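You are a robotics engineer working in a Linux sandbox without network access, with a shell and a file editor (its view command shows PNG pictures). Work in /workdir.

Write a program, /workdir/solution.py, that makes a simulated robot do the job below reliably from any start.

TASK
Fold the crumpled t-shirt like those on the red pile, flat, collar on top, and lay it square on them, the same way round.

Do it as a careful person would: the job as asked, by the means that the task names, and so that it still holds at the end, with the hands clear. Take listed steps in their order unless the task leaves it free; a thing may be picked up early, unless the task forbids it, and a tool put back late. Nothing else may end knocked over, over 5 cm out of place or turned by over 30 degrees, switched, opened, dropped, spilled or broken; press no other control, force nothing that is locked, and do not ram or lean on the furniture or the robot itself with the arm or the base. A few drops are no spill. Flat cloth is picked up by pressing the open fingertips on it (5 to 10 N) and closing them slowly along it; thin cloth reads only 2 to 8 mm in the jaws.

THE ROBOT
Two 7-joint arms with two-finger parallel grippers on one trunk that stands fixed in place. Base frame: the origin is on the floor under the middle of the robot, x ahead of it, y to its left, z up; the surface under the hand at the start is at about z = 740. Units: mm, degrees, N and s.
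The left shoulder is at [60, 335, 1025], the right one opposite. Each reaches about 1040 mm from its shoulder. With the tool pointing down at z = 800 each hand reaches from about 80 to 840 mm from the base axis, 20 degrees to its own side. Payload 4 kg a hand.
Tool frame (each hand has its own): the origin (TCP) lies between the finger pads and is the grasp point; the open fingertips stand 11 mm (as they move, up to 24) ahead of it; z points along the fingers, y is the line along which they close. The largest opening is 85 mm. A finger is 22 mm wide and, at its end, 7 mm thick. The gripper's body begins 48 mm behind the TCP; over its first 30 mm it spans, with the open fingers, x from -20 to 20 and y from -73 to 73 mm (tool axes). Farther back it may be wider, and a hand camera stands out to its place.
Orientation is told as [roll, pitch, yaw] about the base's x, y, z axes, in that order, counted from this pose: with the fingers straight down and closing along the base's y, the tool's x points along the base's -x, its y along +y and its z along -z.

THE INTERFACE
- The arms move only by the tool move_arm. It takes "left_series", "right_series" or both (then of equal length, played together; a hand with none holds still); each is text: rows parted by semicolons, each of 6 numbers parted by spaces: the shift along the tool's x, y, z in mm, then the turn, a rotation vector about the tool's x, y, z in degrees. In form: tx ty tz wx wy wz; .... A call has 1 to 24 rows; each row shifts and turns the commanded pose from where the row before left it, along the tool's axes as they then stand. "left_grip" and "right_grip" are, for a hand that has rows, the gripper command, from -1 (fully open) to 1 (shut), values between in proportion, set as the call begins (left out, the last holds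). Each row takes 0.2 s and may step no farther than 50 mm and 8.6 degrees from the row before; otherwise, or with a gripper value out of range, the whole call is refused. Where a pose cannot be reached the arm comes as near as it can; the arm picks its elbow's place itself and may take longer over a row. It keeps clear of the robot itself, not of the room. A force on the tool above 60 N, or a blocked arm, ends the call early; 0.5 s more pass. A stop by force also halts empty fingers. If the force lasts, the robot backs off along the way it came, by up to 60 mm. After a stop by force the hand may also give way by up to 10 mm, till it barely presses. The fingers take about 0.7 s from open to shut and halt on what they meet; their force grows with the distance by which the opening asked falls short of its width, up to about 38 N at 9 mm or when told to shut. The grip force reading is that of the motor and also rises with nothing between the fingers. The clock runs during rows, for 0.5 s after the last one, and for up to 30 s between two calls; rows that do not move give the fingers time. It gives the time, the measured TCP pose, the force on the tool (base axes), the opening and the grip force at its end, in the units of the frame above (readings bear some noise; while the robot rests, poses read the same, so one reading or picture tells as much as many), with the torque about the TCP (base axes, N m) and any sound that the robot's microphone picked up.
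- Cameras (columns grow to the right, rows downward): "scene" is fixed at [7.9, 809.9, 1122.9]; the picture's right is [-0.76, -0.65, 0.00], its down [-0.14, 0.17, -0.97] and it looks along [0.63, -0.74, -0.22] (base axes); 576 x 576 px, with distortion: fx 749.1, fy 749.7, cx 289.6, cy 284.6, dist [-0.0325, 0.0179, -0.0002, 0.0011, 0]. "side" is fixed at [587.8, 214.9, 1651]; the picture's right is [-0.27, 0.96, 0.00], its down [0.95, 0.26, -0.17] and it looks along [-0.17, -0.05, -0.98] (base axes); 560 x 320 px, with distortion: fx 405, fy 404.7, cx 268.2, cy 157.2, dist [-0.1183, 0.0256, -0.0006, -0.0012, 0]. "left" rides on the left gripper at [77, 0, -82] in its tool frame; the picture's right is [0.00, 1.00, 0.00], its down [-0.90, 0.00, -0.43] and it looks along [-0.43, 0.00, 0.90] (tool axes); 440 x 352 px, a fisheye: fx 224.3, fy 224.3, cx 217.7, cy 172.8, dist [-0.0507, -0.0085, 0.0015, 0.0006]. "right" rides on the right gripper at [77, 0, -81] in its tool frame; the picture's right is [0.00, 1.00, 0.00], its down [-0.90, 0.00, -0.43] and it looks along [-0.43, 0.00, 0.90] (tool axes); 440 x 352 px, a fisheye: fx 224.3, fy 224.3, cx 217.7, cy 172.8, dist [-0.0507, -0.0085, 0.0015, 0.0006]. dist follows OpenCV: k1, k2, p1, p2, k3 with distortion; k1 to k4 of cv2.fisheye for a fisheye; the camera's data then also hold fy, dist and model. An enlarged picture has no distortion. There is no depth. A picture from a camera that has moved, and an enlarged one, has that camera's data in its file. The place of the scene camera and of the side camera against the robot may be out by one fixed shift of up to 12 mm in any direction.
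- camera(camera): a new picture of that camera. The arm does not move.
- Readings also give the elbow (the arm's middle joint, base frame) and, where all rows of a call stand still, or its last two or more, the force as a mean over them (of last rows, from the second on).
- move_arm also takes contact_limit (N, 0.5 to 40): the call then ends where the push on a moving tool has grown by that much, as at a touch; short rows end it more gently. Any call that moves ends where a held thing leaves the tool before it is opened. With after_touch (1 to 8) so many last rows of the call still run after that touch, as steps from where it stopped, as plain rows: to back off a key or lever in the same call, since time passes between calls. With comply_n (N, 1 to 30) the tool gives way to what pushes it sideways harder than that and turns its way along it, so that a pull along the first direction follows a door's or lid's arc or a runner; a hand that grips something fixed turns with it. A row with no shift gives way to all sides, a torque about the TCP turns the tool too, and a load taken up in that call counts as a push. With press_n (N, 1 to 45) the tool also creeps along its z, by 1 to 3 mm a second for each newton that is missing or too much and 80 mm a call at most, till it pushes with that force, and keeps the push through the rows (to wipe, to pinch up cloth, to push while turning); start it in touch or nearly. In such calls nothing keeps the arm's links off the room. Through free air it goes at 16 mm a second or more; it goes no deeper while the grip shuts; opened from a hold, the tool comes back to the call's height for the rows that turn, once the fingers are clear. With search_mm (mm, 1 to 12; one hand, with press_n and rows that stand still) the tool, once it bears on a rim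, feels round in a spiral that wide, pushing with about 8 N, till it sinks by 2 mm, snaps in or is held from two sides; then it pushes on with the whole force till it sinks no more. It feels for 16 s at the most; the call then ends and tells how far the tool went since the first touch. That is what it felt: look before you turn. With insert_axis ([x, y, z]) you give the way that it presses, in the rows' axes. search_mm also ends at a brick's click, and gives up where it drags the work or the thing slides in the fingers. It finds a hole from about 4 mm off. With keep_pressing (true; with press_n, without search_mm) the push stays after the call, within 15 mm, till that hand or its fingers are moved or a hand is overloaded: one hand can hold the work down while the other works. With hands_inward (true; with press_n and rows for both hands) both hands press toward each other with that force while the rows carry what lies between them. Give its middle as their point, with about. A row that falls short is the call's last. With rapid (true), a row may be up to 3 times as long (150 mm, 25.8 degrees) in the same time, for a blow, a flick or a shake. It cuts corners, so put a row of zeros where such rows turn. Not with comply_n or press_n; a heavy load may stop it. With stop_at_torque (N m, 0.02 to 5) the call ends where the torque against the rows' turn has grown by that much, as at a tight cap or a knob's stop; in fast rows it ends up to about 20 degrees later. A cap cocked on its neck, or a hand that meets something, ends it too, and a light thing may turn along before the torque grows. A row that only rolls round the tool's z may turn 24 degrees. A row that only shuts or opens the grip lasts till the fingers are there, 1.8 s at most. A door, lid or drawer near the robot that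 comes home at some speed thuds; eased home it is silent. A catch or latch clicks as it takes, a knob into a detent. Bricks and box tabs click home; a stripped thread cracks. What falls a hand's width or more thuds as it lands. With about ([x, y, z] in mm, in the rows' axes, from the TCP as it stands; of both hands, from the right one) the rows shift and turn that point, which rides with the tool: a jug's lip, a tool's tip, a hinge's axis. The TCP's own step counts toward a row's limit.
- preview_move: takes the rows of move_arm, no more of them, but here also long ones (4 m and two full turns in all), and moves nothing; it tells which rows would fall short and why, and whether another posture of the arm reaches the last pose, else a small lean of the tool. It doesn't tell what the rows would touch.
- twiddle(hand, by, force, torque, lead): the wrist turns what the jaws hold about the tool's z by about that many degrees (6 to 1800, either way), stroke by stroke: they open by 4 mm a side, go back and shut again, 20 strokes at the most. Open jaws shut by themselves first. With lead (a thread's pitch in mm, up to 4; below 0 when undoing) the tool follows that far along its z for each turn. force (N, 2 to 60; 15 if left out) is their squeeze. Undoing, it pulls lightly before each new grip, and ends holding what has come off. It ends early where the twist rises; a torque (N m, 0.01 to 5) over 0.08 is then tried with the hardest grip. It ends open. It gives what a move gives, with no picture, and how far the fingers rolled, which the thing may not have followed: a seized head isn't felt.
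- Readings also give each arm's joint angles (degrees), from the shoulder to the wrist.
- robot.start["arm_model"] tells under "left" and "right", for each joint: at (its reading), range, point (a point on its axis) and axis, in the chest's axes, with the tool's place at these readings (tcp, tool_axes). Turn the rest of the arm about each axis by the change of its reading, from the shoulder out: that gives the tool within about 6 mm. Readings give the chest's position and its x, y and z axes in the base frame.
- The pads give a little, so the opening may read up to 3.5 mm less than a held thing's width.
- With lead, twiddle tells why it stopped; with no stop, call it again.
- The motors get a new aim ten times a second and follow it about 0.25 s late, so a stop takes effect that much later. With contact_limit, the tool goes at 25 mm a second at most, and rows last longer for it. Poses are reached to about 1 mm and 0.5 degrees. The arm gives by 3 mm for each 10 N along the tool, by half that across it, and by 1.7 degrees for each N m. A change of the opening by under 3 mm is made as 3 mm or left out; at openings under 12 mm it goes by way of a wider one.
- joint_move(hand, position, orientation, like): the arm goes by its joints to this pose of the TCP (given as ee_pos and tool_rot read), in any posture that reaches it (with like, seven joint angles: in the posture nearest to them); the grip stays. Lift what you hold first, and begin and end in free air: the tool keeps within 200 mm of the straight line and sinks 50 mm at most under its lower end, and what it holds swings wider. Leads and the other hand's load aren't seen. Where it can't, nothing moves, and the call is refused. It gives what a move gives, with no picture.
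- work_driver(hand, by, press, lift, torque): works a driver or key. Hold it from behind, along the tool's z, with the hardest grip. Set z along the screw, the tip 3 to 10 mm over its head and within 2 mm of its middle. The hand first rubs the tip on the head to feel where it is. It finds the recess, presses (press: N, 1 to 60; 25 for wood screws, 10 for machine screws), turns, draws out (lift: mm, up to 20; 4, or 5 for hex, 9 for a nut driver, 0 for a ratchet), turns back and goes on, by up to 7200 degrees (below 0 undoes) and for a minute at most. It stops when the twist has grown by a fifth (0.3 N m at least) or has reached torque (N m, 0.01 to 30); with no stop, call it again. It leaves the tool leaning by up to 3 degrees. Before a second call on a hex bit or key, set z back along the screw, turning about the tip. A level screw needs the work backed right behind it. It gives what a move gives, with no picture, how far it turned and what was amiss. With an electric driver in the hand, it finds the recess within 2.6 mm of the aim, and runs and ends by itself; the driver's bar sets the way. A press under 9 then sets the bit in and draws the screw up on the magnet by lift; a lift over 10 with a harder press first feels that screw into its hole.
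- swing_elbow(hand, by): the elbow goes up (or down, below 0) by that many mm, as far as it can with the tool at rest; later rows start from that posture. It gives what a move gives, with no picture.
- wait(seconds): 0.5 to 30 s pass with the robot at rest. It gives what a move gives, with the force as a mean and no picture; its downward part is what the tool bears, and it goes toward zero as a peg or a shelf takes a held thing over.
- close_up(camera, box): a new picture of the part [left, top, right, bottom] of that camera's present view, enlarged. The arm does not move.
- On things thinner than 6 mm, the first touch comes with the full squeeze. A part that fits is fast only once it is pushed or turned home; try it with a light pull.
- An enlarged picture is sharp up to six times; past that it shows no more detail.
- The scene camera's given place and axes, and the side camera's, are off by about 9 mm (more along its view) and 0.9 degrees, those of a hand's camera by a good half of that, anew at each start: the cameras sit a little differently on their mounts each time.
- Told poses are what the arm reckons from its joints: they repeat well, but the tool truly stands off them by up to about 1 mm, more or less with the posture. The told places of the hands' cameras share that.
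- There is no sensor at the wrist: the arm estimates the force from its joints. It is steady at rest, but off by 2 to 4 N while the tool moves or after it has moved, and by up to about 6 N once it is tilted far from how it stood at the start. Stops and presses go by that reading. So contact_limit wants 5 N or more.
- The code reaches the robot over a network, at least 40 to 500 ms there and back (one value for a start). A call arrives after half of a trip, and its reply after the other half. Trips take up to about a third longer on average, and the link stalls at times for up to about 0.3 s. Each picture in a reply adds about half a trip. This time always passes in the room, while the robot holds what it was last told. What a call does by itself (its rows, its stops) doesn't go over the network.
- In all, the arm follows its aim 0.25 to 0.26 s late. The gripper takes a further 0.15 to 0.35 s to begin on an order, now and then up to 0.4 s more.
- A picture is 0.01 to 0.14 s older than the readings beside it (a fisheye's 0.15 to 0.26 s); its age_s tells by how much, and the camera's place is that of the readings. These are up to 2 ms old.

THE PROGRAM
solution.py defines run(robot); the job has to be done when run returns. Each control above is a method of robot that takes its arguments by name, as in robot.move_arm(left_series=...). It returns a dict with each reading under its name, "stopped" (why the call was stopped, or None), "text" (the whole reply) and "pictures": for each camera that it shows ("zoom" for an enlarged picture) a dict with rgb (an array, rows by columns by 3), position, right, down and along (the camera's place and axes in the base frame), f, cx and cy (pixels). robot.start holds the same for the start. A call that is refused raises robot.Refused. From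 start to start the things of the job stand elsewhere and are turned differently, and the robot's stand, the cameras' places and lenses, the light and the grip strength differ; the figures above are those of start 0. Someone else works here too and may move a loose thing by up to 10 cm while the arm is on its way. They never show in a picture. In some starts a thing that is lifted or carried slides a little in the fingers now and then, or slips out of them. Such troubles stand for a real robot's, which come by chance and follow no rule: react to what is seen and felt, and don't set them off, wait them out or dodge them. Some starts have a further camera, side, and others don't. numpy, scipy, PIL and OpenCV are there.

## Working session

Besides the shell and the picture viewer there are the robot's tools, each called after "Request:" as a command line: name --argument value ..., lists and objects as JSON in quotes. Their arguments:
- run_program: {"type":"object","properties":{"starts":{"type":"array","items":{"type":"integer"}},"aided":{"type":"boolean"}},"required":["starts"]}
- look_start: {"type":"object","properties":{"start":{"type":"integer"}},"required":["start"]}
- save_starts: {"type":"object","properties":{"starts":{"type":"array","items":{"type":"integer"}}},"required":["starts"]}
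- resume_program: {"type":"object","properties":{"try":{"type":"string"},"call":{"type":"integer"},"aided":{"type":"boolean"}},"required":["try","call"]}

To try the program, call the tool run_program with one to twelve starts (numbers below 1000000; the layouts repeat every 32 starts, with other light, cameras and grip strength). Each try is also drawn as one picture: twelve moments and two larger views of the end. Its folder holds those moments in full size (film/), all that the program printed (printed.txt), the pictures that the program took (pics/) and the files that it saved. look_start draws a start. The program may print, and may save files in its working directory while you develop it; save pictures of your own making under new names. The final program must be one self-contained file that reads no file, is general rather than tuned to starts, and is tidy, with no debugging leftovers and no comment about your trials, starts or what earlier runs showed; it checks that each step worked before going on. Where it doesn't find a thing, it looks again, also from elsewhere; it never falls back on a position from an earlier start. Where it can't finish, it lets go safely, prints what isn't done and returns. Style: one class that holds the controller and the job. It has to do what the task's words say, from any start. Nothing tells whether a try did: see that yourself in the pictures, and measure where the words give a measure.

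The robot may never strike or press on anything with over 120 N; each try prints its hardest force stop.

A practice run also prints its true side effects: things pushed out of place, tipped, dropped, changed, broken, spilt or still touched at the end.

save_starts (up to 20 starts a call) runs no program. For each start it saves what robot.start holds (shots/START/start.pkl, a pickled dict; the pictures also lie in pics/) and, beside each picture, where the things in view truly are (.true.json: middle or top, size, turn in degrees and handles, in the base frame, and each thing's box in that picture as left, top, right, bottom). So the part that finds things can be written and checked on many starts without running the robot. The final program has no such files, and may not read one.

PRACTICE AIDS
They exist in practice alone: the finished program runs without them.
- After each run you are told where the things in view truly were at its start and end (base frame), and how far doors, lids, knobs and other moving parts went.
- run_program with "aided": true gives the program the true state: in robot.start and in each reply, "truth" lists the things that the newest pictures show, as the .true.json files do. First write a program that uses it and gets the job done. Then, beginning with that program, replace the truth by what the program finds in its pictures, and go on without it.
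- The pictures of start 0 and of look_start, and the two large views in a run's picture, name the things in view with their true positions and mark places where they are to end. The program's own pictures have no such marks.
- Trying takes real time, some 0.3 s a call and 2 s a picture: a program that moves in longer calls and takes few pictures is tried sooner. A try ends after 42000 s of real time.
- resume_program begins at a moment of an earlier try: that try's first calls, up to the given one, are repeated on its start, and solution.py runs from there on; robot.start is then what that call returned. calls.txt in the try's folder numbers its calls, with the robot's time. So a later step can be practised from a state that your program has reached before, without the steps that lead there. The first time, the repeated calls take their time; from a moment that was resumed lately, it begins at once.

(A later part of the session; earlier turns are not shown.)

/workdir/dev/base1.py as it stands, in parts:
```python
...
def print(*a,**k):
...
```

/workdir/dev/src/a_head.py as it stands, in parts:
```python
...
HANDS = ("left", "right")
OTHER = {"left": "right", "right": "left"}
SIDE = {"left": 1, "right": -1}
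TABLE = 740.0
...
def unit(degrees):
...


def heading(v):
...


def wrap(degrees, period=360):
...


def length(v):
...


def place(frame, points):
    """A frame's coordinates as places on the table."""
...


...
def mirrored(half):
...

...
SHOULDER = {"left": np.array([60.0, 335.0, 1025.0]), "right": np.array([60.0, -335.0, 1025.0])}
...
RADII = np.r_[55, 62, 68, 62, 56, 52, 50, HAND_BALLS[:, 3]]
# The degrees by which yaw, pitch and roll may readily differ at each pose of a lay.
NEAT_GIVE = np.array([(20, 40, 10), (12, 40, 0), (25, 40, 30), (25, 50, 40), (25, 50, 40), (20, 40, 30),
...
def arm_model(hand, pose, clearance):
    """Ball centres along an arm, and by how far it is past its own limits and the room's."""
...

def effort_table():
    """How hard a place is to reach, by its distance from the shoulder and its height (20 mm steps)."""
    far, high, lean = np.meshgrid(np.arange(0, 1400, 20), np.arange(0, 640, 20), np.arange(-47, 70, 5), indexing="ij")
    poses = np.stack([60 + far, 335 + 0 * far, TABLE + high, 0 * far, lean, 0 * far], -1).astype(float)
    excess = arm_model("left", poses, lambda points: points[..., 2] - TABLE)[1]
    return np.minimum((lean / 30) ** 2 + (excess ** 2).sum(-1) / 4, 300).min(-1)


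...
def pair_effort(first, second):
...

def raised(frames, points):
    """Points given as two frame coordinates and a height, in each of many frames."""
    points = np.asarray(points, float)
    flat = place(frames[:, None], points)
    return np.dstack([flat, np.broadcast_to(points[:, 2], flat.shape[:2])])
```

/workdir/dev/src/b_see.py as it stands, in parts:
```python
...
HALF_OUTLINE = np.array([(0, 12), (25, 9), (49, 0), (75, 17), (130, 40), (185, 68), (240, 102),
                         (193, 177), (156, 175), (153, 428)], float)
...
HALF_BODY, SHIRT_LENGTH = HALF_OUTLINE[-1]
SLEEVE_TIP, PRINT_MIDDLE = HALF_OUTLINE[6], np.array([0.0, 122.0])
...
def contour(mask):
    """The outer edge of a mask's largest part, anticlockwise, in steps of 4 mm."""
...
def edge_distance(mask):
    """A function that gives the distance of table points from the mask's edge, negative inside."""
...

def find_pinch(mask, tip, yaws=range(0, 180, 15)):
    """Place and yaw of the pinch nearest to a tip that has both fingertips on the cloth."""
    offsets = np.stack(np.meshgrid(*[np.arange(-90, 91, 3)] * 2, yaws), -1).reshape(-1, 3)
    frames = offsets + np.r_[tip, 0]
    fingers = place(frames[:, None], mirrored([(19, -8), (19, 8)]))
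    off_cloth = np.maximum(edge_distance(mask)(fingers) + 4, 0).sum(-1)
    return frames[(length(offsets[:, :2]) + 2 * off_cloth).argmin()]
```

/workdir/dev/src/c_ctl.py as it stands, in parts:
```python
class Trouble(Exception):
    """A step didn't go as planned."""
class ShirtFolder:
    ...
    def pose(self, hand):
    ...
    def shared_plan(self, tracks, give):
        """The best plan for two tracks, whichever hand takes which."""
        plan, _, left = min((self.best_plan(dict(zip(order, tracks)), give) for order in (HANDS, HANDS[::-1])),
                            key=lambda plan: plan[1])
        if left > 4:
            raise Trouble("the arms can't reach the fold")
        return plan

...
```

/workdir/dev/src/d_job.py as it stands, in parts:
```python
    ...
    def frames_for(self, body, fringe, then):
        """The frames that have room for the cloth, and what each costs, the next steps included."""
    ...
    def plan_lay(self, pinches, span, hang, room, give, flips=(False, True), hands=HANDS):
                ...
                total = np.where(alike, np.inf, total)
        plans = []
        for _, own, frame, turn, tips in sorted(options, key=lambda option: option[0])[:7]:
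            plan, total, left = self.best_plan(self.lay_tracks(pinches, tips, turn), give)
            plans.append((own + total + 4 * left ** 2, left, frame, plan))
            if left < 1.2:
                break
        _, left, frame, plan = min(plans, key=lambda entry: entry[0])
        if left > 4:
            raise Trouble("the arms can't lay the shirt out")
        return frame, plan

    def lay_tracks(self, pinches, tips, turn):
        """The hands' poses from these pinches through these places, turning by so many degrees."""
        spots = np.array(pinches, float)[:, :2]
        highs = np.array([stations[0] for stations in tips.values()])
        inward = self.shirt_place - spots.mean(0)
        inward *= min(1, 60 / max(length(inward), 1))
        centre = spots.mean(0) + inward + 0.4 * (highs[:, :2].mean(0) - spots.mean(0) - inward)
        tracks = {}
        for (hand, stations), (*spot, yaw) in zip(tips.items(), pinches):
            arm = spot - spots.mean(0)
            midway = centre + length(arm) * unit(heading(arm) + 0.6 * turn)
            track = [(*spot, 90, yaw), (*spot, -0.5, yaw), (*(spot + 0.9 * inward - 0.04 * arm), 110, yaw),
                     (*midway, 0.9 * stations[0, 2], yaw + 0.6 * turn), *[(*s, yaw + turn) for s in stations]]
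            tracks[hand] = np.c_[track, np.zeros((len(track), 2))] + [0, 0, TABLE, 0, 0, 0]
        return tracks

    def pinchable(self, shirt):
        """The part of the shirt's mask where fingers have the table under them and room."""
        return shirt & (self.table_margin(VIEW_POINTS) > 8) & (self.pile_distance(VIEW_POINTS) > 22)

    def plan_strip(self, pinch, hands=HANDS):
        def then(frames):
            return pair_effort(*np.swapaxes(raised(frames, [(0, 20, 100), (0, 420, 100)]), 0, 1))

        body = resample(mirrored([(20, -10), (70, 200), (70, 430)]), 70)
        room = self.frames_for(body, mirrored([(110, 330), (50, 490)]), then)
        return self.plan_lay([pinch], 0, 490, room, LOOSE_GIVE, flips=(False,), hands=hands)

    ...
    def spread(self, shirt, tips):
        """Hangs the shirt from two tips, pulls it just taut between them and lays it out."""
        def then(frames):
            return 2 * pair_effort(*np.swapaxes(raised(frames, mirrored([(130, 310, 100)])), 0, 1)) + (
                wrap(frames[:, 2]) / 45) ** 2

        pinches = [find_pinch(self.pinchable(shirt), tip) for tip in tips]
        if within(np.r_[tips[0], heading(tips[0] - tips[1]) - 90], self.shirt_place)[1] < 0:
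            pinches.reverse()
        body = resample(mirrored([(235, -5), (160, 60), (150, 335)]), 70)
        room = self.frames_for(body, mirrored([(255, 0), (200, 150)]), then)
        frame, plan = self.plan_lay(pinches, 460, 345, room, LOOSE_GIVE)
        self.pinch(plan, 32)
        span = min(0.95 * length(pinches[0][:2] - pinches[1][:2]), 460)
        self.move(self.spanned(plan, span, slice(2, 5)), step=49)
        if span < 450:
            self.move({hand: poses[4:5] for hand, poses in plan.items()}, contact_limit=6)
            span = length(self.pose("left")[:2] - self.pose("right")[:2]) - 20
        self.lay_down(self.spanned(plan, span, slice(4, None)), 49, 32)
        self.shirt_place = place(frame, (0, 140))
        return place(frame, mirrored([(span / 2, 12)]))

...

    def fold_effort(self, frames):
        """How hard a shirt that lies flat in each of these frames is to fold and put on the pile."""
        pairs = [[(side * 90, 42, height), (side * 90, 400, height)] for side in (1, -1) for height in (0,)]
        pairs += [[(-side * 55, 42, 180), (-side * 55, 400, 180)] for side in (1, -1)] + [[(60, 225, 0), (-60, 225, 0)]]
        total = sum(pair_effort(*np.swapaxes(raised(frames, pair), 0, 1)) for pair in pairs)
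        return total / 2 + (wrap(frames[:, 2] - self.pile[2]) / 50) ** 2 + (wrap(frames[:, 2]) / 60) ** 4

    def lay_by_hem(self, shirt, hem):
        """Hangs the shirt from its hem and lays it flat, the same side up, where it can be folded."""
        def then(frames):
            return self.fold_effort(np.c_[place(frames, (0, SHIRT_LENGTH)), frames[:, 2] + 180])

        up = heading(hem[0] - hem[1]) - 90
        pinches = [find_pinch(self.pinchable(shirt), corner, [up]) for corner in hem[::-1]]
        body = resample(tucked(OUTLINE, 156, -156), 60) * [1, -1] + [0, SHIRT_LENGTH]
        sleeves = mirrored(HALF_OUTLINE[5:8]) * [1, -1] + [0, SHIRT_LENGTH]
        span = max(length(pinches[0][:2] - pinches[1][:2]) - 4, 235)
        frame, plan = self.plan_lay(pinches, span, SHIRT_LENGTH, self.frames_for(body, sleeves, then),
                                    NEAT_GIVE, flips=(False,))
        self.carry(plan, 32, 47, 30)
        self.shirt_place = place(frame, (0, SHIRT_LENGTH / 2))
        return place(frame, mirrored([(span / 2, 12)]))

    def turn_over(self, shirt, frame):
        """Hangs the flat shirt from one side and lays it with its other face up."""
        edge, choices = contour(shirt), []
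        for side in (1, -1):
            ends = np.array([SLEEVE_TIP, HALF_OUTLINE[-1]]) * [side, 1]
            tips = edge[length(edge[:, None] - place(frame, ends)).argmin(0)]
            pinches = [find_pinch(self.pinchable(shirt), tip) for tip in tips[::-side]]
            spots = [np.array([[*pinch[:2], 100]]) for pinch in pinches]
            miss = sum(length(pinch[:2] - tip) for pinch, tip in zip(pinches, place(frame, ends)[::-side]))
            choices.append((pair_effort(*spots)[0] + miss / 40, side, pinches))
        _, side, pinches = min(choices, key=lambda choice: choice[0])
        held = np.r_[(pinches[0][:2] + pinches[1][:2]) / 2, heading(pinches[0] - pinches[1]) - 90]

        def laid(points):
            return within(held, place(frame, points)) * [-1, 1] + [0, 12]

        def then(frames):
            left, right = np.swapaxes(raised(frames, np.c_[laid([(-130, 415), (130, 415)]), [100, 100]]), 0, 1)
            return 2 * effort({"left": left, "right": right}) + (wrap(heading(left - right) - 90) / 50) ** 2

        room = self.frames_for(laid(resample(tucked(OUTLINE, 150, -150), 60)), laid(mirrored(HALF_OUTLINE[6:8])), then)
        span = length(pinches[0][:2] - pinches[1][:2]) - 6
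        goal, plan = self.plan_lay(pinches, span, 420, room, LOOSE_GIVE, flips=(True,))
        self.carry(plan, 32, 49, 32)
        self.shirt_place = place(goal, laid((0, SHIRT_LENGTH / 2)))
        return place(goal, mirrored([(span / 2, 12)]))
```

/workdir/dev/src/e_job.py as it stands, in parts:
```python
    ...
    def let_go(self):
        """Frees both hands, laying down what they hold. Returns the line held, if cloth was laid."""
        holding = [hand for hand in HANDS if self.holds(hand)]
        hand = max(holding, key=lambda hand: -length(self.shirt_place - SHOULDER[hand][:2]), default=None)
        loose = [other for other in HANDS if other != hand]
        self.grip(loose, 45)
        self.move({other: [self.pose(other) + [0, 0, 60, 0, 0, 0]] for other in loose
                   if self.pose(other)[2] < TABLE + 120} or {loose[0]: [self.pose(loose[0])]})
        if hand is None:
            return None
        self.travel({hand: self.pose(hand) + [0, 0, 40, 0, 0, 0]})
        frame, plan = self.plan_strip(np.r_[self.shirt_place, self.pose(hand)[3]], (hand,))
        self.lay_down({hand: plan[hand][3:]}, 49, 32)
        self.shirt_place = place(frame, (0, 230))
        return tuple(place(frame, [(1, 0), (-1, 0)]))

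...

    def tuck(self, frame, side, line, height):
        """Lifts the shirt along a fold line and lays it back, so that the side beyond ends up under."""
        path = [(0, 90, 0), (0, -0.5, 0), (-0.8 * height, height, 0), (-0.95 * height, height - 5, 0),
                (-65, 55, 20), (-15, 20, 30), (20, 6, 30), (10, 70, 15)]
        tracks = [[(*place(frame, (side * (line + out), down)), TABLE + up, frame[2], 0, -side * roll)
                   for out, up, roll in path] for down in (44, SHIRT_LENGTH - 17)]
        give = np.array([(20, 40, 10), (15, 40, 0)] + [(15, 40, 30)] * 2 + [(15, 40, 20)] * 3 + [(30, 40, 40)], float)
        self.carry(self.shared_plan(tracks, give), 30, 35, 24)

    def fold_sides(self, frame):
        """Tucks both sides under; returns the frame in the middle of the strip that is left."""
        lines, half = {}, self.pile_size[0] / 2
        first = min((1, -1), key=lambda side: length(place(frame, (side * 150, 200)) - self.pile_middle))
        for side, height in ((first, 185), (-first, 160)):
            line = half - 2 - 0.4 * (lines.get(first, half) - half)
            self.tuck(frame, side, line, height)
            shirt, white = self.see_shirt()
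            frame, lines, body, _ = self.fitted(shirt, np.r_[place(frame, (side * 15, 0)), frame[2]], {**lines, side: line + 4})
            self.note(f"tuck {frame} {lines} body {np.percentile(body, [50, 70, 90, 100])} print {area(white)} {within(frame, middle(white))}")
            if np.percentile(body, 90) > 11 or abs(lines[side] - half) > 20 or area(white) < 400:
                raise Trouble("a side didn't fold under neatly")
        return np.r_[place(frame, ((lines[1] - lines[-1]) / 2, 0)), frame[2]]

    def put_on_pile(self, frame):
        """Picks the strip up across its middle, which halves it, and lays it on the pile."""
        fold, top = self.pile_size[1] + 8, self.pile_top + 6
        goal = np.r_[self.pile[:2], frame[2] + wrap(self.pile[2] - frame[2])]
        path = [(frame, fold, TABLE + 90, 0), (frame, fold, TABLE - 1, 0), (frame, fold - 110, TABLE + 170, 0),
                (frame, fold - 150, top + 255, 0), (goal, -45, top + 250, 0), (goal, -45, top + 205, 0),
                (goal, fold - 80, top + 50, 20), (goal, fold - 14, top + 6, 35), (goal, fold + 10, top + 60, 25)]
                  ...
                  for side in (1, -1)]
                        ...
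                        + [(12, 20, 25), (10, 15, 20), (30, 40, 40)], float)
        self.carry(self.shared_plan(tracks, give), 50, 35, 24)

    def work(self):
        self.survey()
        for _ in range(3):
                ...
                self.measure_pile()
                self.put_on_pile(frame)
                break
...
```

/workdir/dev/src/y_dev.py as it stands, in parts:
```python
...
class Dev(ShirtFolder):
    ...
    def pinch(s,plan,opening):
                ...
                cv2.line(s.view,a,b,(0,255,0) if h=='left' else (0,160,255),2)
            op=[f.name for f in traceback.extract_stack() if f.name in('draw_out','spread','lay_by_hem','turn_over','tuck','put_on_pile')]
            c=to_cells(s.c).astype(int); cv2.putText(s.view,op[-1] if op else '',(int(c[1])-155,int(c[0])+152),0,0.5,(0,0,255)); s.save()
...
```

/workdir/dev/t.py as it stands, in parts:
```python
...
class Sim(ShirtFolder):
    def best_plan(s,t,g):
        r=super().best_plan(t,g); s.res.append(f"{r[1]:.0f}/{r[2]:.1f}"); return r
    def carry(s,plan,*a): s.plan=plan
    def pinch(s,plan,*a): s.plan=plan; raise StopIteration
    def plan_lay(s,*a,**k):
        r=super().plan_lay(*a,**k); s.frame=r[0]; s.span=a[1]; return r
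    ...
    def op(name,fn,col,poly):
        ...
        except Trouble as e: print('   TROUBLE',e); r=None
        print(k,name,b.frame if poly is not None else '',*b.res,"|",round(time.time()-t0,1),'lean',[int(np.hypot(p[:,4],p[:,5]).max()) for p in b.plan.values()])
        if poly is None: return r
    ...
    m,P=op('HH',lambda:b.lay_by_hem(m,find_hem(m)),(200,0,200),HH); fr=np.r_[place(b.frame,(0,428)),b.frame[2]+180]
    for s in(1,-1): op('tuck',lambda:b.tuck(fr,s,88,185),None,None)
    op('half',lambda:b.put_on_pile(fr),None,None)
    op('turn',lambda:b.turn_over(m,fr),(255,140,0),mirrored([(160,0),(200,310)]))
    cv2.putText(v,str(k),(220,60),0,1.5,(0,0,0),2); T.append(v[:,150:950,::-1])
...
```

View /workdir/dev/v.png

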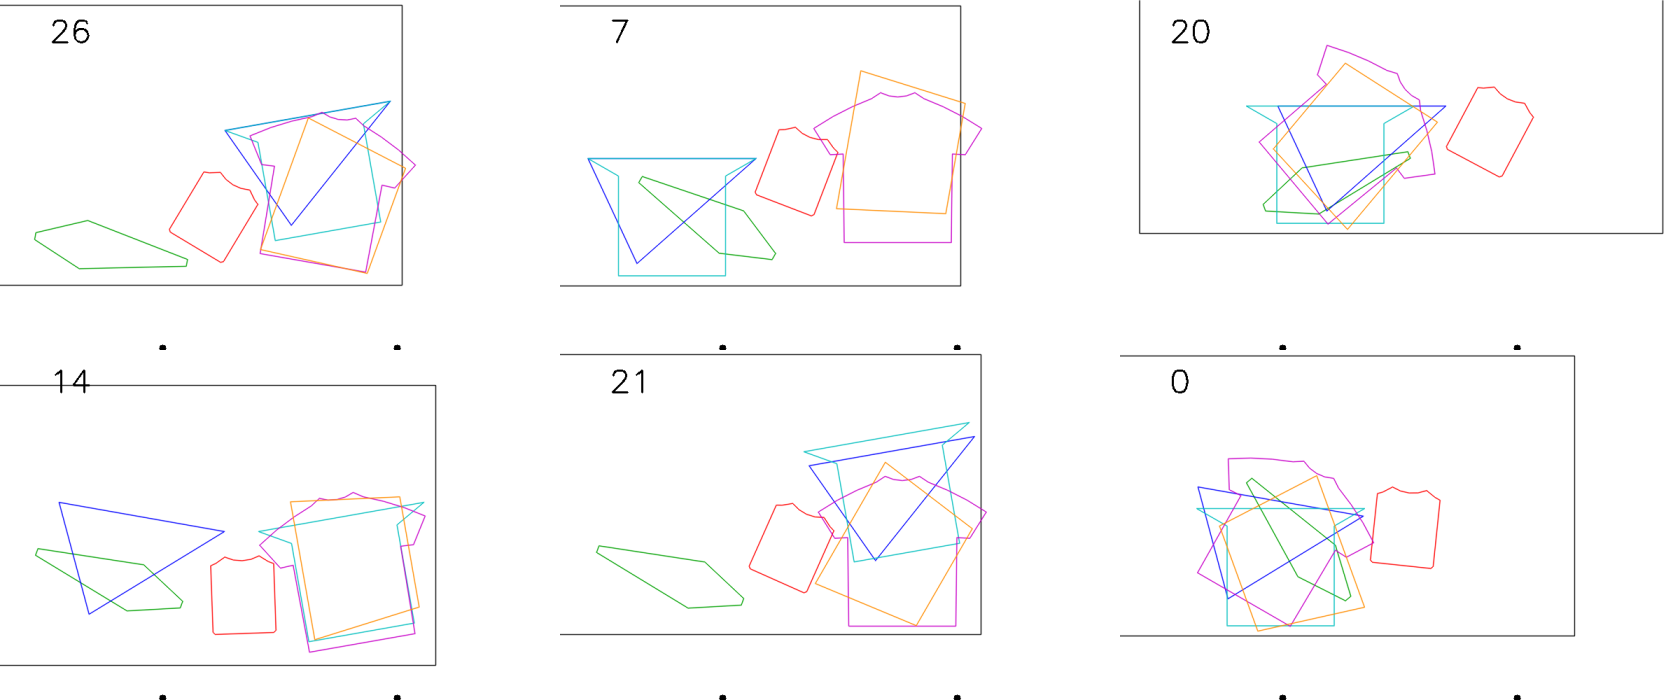

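```bash
cd /workdir && python3 - <<'P'
s=open('dev/src/a_head.py').read()
a=s.index('def effort_table'); b=s.index('def raised')
s=s[:a]+'''def effort_table(heights, yaws):
    """How hard places are to reach, by their distance from the shoulder, height and the hand's yaw."""
    far, high, yaw, lean = np.meshgrid(np.arange(0, 1400, 20), heights, yaws, np.arange(-47, 70, 5), indexing="ij")
    poses = np.stack([60 + far, 335 + 0 * far, TABLE + high, yaw, lean, 0 * far], -1).astype(float)
    excess = arm_model("left", poses, lambda points: points[..., 2] - TABLE)[1]
    return np.minimum((lean / 30) ** 2 + (excess ** 2).sum(-1) / 4, 300).min(-1).squeeze()


CARRY_EFFORT, PINCH_EFFORT = effort_table(np.arange(0, 640, 20), [0]), effort_table([0], np.arange(0, 91, 10))


def effort(tips, yaws=None):
    """A quick estimate of how hard it is to have the given hands at these places and heights.

    With yaws, they are to pinch there, and so can lean in one direction only.
    """
    total = 0
    for hand, tip in tips.items():
        arm = tip[..., :2] - SHOULDER[hand][:2]
        table, index = CARRY_EFFORT, tip[..., 2] / 20
        if yaws is not None:
            table, index = PINCH_EFFORT, np.abs(wrap(yaws[hand] - heading(arm), 180)) / 10
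        total += ndimage.map_coordinates(table, [length(arm) / 20, index], order=1, mode="nearest")
        if OTHER[hand] in tips:
            other = tips[OTHER[hand]][..., :2] - SHOULDER[hand][:2]
            beside = SIDE[hand] * (other[..., 0] * arm[..., 1] - other[..., 1] * arm[..., 0]) / length(arm)
            before = np.clip((length(arm) - length(other)) / 150, 0, 1)
            total += (before * np.maximum(150 + 0.1 * tip[..., 2] - beside, 0) / 35) ** 2
    return total


def shared_effort(frames, points, yaw=None):
    """The effort of two points of each frame, with the better hand at each; yaw is the frame's own."""
    tips = np.swapaxes(raised(frames, points), 0, 1)
    yaws = None if yaw is None else dict.fromkeys(HANDS, frames[:, 2] + yaw)
    return [effort(dict(zip(order, tips)), yaws) for order in (HANDS, HANDS[::-1])]


'''+s[b:]
s=s.replace('''    """The effort of two points of each frame, with the better hand at each; yaw is the frame's own."""''','''    """The effort of two points of each frame, for both ways to share them out; yaw is the frame's own."""''')
s=s.replace("    return [effort(dict(zip(order, tips)), yaws) for order in (HANDS, HANDS[::-1])]","    return np.array([effort(dict(zip(order, tips)), yaws) for order in (HANDS, HANDS[::-1])])")
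open('dev/src/a_head.py','w').write(s)

s=open('dev/src/b_see.py').read()
a=s.index('def find_pinch')
s=s[:a]+'''def find_pinch(mask, tip, yaws=range(0, 180, 15)):
    """For each hand, place and yaw of the pinch nearest to a tip that has both fingertips on the cloth."""
    offsets = np.stack(np.meshgrid(*[np.arange(-90, 91, 3)] * 2, yaws), -1).reshape(-1, 3)
    frames = offsets + np.r_[tip, 0]
    fingers = place(frames[:, None], mirrored([(19, -8), (19, 8)]))
    cost = length(offsets[:, :2]) + 2 * np.maximum(edge_distance(mask)(fingers) + 4, 0).sum(-1)
    places = np.c_[frames[:, :2], np.zeros(len(frames))]
    return {hand: frames[(cost + np.minimum(3 * effort({hand: places}, {hand: frames[:, 2]}), 25)).argmin()]
            for hand in HANDS}

'''
open('dev/src/b_see.py','w').write(s)

s=open('dev/src/d_job.py').read()
a=s.index('    def plan_lay'); b=s.index('    def lay_tracks')
s=s[:a]+'''    def plan_lay(self, pinches, span, hang, room, give, flips=(False, True), check=lambda frame: 0):
        """Chooses where to lay the cloth, and with which hands; returns the frame and the plan.

        pinches holds one pinch or two, the latter with the cloth on the left of the line from
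        the second to the first. room holds the frames that come into question and their costs;
        check gives a closer estimate of what the next steps cost.
        """
        frames, cost = room
        stations = np.array([(0, hang + 30, hang + 12), (0, 100, 55), (0, 12, 5), (0, 0, 70)], float)
        options = []
        for order, flip in itertools.product(itertools.permutations(pinches[0], len(pinches)), flips):
            across = np.array([1, -1]) * (-span if flip else span) / 2
            tips = {hand: raised(frames, stations + [x, 0, 0]) for hand, x in zip(order, across)}
            grasp = {hand: pinch[hand] for hand, pinch in zip(order, pinches)}
            turn = np.zeros(len(frames))
            if len(order) == 2:
                turn = (wrap(heading(tips["left"][:, 0] - tips["right"][:, 0]) - 90)
                        - wrap(heading(grasp["left"] - grasp["right"]) - 90))
            start = effort({hand: np.array([[*grasp[hand][:2], 0]]) for hand in order}, {hand: grasp[hand][2] for hand in order})
            total = cost + effort(tips)[:, :3].sum(-1) + 2 * start + (turn / 60) ** 2 + flip
            for _ in range(6):
                k = total.argmin()
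                options.append((total[k], cost[k], frames[k], (grasp, {hand: tips[hand][k] for hand in order}, turn[k])))
                alike = (length(frames[:, :2] - frames[k, :2]) < 70) & (np.abs(wrap(frames[:, 2] - frames[k, 2])) < 15)
                total = np.where(alike, np.inf, total)
        plans = []
        for _, own, frame, way in sorted(options, key=lambda option: option[0])[:8]:
            plan, total, left = self.best_plan(self.lay_tracks(*way), give)
            later = check(frame) if left <= MOST_STRAIN else 0
            plans.append((left > MOST_STRAIN, own + total / 2 + 4 * left ** 2 + 4 * later ** 2, frame, plan))
            if max(left, later) < 1.3:
                break
        impossible, _, frame, plan = min(plans, key=lambda entry: entry[:2])
        if impossible:
            raise Trouble("the arms can't lay the shirt out")
        return frame, plan

    def lay_tracks(self, grasp, tips, turn):
        """The hands' poses from these pinches through these places, turning by so many degrees."""
        start = np.mean(list(grasp.values()), 0)[:2]
        inward = self.shirt_place - start
        inward *= min(1, 55 / max(length(inward), 1))
        centre = 0.6 * (start + inward) + 0.4 * np.mean(list(tips.values()), 0)[0, :2]
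        tracks = {}
        for hand, stations in tips.items():
            spot, yaw = grasp[hand][:2], grasp[hand][2]
            midway = centre + length(spot - start) * unit(heading(spot - start) + 0.6 * turn)
            track = [(*spot, 90, yaw), (*spot, -0.5, yaw), (*(spot + inward - 0.04 * (spot - start)), 110, yaw),
                     (*midway, 0.9 * stations[0, 2], yaw + 0.6 * turn), *[(*s, yaw + turn) for s in stations]]
            tracks[hand] = np.c_[track, np.zeros((len(track), 2))] + [0, 0, TABLE, 0, 0, 0]
        return tracks

'''+s[s.index('    def pinchable'):]
s=s.replace('''    def plan_strip(self, pinch, hands=HANDS):
        def then(frames):
            return pair_effort(*np.swapaxes(raised(frames, [(0, 20, 100), (0, 420, 100)]), 0, 1))
''','''    def plan_strip(self, pinch):
        def then(frames):
            return 2 * shared_effort(frames, [(0, 20, 150), (0, 420, 150)]).min(0)
''').replace("flips=(False,), hands=hands)","flips=(False,))")
s=s.replace('''            return 2 * pair_effort(*np.swapaxes(raised(frames, mirrored([(130, 310, 100)])), 0, 1)) + (
                wrap(frames[:, 2]) / 45) ** 2
''','''            return 2 * shared_effort(frames, mirrored([(130, 310, 0)]), 0).min(0) + (frames[:, 2] / 45) ** 2
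''')
s=s.replace("span = min(0.95 * length(pinches[0][:2] - pinches[1][:2]), 460)","span = min(0.95 * length(plan[\"left\"][1, :2] - plan[\"right\"][1, :2]), 460)")
a=s.index('    def fold_effort'); b=s.index('    def lay_by_hem')
s=s[:a]+'''    def fold_effort(self, frames):
        """How hard a shirt that lies flat in each of these frames is to fold and put on the pile."""
        total = shared_effort(frames, mirrored([(60, 225, 0)]), 90).min(0)
        for side in (1, -1):
            total += (shared_effort(frames, [(side * 100, down, 0) for down in (44, 410)], 0)
                      + shared_effort(frames, [(-side * 70, down, 180) for down in (44, 410)]) / 2).min(0)
        return total + (wrap(frames[:, 2] - self.pile[2]) / 50) ** 2

'''+s[b:]
s=s.replace('''        def then(frames):
            return self.fold_effort(np.c_[place(frames, (0, SHIRT_LENGTH)), frames[:, 2] + 180])
''','''        def collar(frames):
            return np.append(place(frames, (0, SHIRT_LENGTH)), frames[..., 2:] + 180, -1)

        def check(frame):
            plans = [self.plan_tuck(collar(frame), side, 90, 175) for side in (1, -1)] + [self.plan_half(collar(frame))]
            return max(left for _, left in plans)
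''')
s=s.replace('''        span = max(length(pinches[0][:2] - pinches[1][:2]) - 4, 235)
        frame, plan = self.plan_lay(pinches, span, SHIRT_LENGTH, self.frames_for(body, sleeves, then),
                                    NEAT_GIVE, flips=(False,))
''','''        span = max(length(pinches[0]["left"][:2] - pinches[1]["left"][:2]) - 4, 235)
        room = self.frames_for(body, sleeves, lambda frames: self.fold_effort(collar(frames)))
        frame, plan = self.plan_lay(pinches, span, SHIRT_LENGTH, room, NEAT_GIVE, (False,), check)
''')
a=s.index('        edge, choices = contour'); b=s.index('        def laid(points)')
s=s[:a]+'''        edge, choices = contour(self.pinchable(shirt)), []
        for side in (1, -1):
            ends = (np.array([SLEEVE_TIP, HALF_OUTLINE[-1]]) * [side, 1])[::-side]
            tips = edge[length(edge[:, None] - place(frame, ends)).argmin(0)]
            cost = shared_effort(frame[None], np.c_[ends, [100, 100]]).min() + length(tips - place(frame, ends)).sum() / 40
            choices.append((cost, tips))
        pinches = [find_pinch(self.pinchable(shirt), tip) for tip in min(choices, key=lambda choice: choice[0])[1]]
        first, second = (pinch["left"][:2] for pinch in pinches)
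        held, span = np.r_[(first + second) / 2, heading(first - second) - 90], length(first - second) - 12

'''+s[b:]
s=s.replace('''            return 2 * effort({"left": left, "right": right}) + (wrap(heading(left - right) - 90) / 50) ** 2
''','''            up = heading(left - right) - 90
            return 2 * effort({"left": left, "right": right}, dict.fromkeys(HANDS, up)) + (wrap(up) / 50) ** 2
''').replace("np.c_[laid([(-130, 415), (130, 415)]), [100, 100]]","np.c_[laid([(-130, 415), (130, 415)]), [0, 0]]")
s=s.replace('''        span = length(pinches[0][:2] - pinches[1][:2]) - 6
''','')
open('dev/src/d_job.py','w').write(s)

s=open('dev/src/e_job.py').read()
s=s.replace('self.plan_strip(np.r_[self.shirt_place, self.pose(hand)[3]], (hand,))','self.plan_strip({hand: np.r_[self.shirt_place, self.pose(hand)[3]]})')
s=s.replace('''    def tuck(self, frame, side, line, height):
        """Lifts the shirt along a fold line and lays it back, so that the side beyond ends up under."""''','''    def plan_tuck(self, frame, side, line, height):
        """A plan to lift the shirt along a line and lay it back so that the side beyond ends up under."""''')
s=s.replace("        self.carry(self.shared_plan(tracks, give), 30, 35, 24)","        return self.shared_plan(tracks, give)")
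s=s.replace("            self.tuck(frame, side, line, height)","            self.fold(*self.plan_tuck(frame, side, line, height), 30)")
s=s.replace('''    def put_on_pile(self, frame):
        """Picks the strip up across its middle, which halves it, and lays it on the pile."""''','''    def plan_half(self, frame):
        """A plan to pick the strip up across its middle, which halves it, and lay it on the pile."""''')
s=s.replace("        self.carry(self.shared_plan(tracks, give), 50, 35, 24)","""        return self.shared_plan(tracks, give)

    def fold(self, plan, left, opening):
        if left > MOST_STRAIN:
            raise Trouble("the arms can't reach the fold")
        self.carry(plan, opening, 35, 24)""")
s=s.replace("self.put_on_pile(frame)","self.fold(*self.plan_half(frame), 50)")
open('dev/src/e_job.py','w').write(s)
s=open('dev/src/c_ctl.py').read()
s=s.replace('''        """The best plan for two tracks, whichever hand takes which."""''','''        """The best plan for two tracks, whichever hand takes which, and the strain left in it."""''')
s=s.replace('''        if left > 4:
            raise Trouble("the arms can't reach the fold")
        return plan
''','''        return plan, left
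''')
open('dev/src/c_ctl.py','w').write(s)
s=open('dev/src/a_head.py').read()
s=s.replace("# The degrees by which","MOST_STRAIN = 4\n# The degrees by which")
open('dev/src/a_head.py','w').write(s)
s=open('dev/src/y_dev.py').read()
s=s.replace("'tuck','put_on_pile'","'fold'")
open('dev/src/y_dev.py','w').write(s)
s=open('dev/t.py').read()
s=s.replace("b.tuck(fr,s,88,185)","b.fold(*b.plan_tuck(fr,s,88,185),30)").replace("b.put_on_pile(fr)","b.fold(*b.plan_half(fr),50)")
s=s.replace("    def best_plan(s,t,g):\n        r=super().best_plan(t,g); s.res","    def shared_plan(s,t,g):\n        n=len(s.res); r=super().shared_plan(t,g); s.res[n:]=[f'<{r[1]:.1f}>']; return r\n    def best_plan(s,t,g):\n        r=super().best_plan(t,g); s.res")
s=s.replace("""    for s in(1,-1): op('tuck',lambda:b.fold(*b.plan_tuck(fr,s,88,185),30),None,None)
    op('half',lambda:b.fold(*b.plan_half(fr),50),None,None)
""","""    op('folds',lambda:[b.fold(*p,30) for p in (b.plan_half(fr),b.plan_tuck(fr,1,88,185),b.plan_tuck(fr,-1,88,185))],None,None)
""")
s=s.replace("m,P=op('turn',","op('turn',").replace("    op('turn',lambda:b.turn_over(m,fr),(255,140,0),mirrored([(160,0),(200,310)]))","""    m,P=op('turn',lambda:b.turn_over(m,fr),(255,140,0),mirrored([(160,0),(200,310)]))""")
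s=s.replace("print(k,name,","(name in('HH','folds','turn') or max(float(x.split('/')[1]) for x in b.res)>2) and print(k,name,").replace("b.frame if poly is not None else '',*b.res","b.frame if poly is not None else '',*b.res[-8:]")
open('dev/t.py','w').write(s)
P
python3 dev/t.py 26 7 20 14 21 0 9 15 10 6 25 24
```

```text
26 HH [ 330. -123. -180.] 24/0.5 <0.2> <1.0> <0.2> | 2.9 lean [30, 51]
26 folds  <0.2> <0.1> <0.8> | 2.2 lean [32, 27]
26 turn [ 810. -183.  -60.] 15/1.0 | 0.9 lean [36, 54]
7 HH [ 308. -134.  170.] 56/3.2 <3.1> <0.0> <0.6> 29/1.2 <0.3> <0.5> <1.0> | 7.1 lean [34, 54]
7 folds  <1.0> <0.5> <0.5> | 2.9 lean [31, 24]
7 turn [ 448. -284. -110.] 6/1.1 | 0.9 lean [5, 41]
20 HH [ 538.   80. -180.] <0.7> <2.5> 50/0.5 <0.6> <1.9> <3.9> 364/7.6 649/10.1 | 17.9 lean [81, 64]
20 folds  <2.5> <1.8> <0.5> | 3.4 lean [48, 37]
20 turn [578. 395. 130.] 1471/12.5 67/3.0 1547/14.2 1547/17.0 80/2.4 1526/18.6 37/1.3 33/1.7 | 4.4 lean [65, 52]
14 HH [ 224. -174. -180.] 21/1.3 <0.0> <0.5> <0.4> 29/0.6 <0.2> <0.5> <0.4> | 7.3 lean [23, 39]
14 folds  <0.4> <0.1> <0.1> | 2.8 lean [31, 19]
14 turn [ 464. -369. -120.] 19/2.1 13/1.7 25/2.5 14/1.3 1106/13.3 35/1.7 51/2.9 13/0.4 | 4.6 lean [7, 42]
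21 HH [352. -87. 160.] 31/1.0 <1.1> <0.2> <0.3> | 3.8 lean [26, 58]
21 folds  <0.3> <1.5> <0.0> | 3.0 lean [30, 29]
21 turn [ 552. -342. -120.] 85/5.8 12/0.2 | 0.9 lean [13, 59]
0 HH [ 348.  207. -160.] 25/0.4 <0.1> <0.2> <0.5> | 4.1 lean [70, 31]
0 folds  <0.5> <0.5> <0.1> | 3.2 lean [27, 30]
0 turn [388. 462. 150.] 9/0.5 | 1.2 lean [37, 36]
9 HH [ 246. -214. -180.] 21/1.3 <0.0> <0.6> <0.6> 15/1.2 <0.0> <0.3> <1.2> | 5.2 lean [18, 36]
9 folds  <0.6> <0.0> <0.3> | 1.8 lean [27, 15]
9 turn [846. -94. -40.] 6/0.2 | 1.3 lean [9, 41]
15 HH [ 318. -210. -180.] <0.3> <0.4> 48/3.7 <5.7> <0.3> <0.6> 711/9.6 1516/17.8 | 17.4 lean [36, 49]
15 folds  <1.5> <0.2> <0.4> | 2.4 lean [34, 14]
15 turn [618. 405.   0.] 617/13.5 5/1.3 | 1.3 lean [18, 6]
10 HH [ 328. -230.  170.] 24/0.8 <0.4> <0.7> <1.1> | 3.5 lean [27, 65]
10 folds  <1.1> <0.4> <0.3> | 2.6 lean [30, 11]
10 turn [728. 295. -20.] 10/0.9 | 1.0 lean [27, 14]
6 HH [ 398.  164. -160.] 33/1.2 <0.3> <0.0> <0.8> | 4.0 lean [73, 35]
6 folds  <0.8> <0.4> <1.2> | 3.3 lean [56, 37]
6 turn [478. 389. 130.] 16/0.6 | 0.9 lean [48, 39]
25 HH [426.  74. -80.] <0.2> <1.8> 35/1.2 <0.0> <0.1> <3.1> 132/5.0 97/4.7 | 14.4 lean [72, 23]
25 folds  <1.5> <0.0> <0.7> | 2.3 lean [30, 31]
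25 turn [426. 449. 140.] 10/0.1 | 1.0 lean [41, 32]
24 HH [ 420.   50. -170.] 52/0.7 <1.0> <0.4> <0.7> | 4.0 lean [61, 53]
24 folds  <0.7> <0.4> <1.5> | 3.3 lean [52, 30]
24 turn [760.  20. -40.] 2/0.2 | 0.7 lean [10, 18]
```

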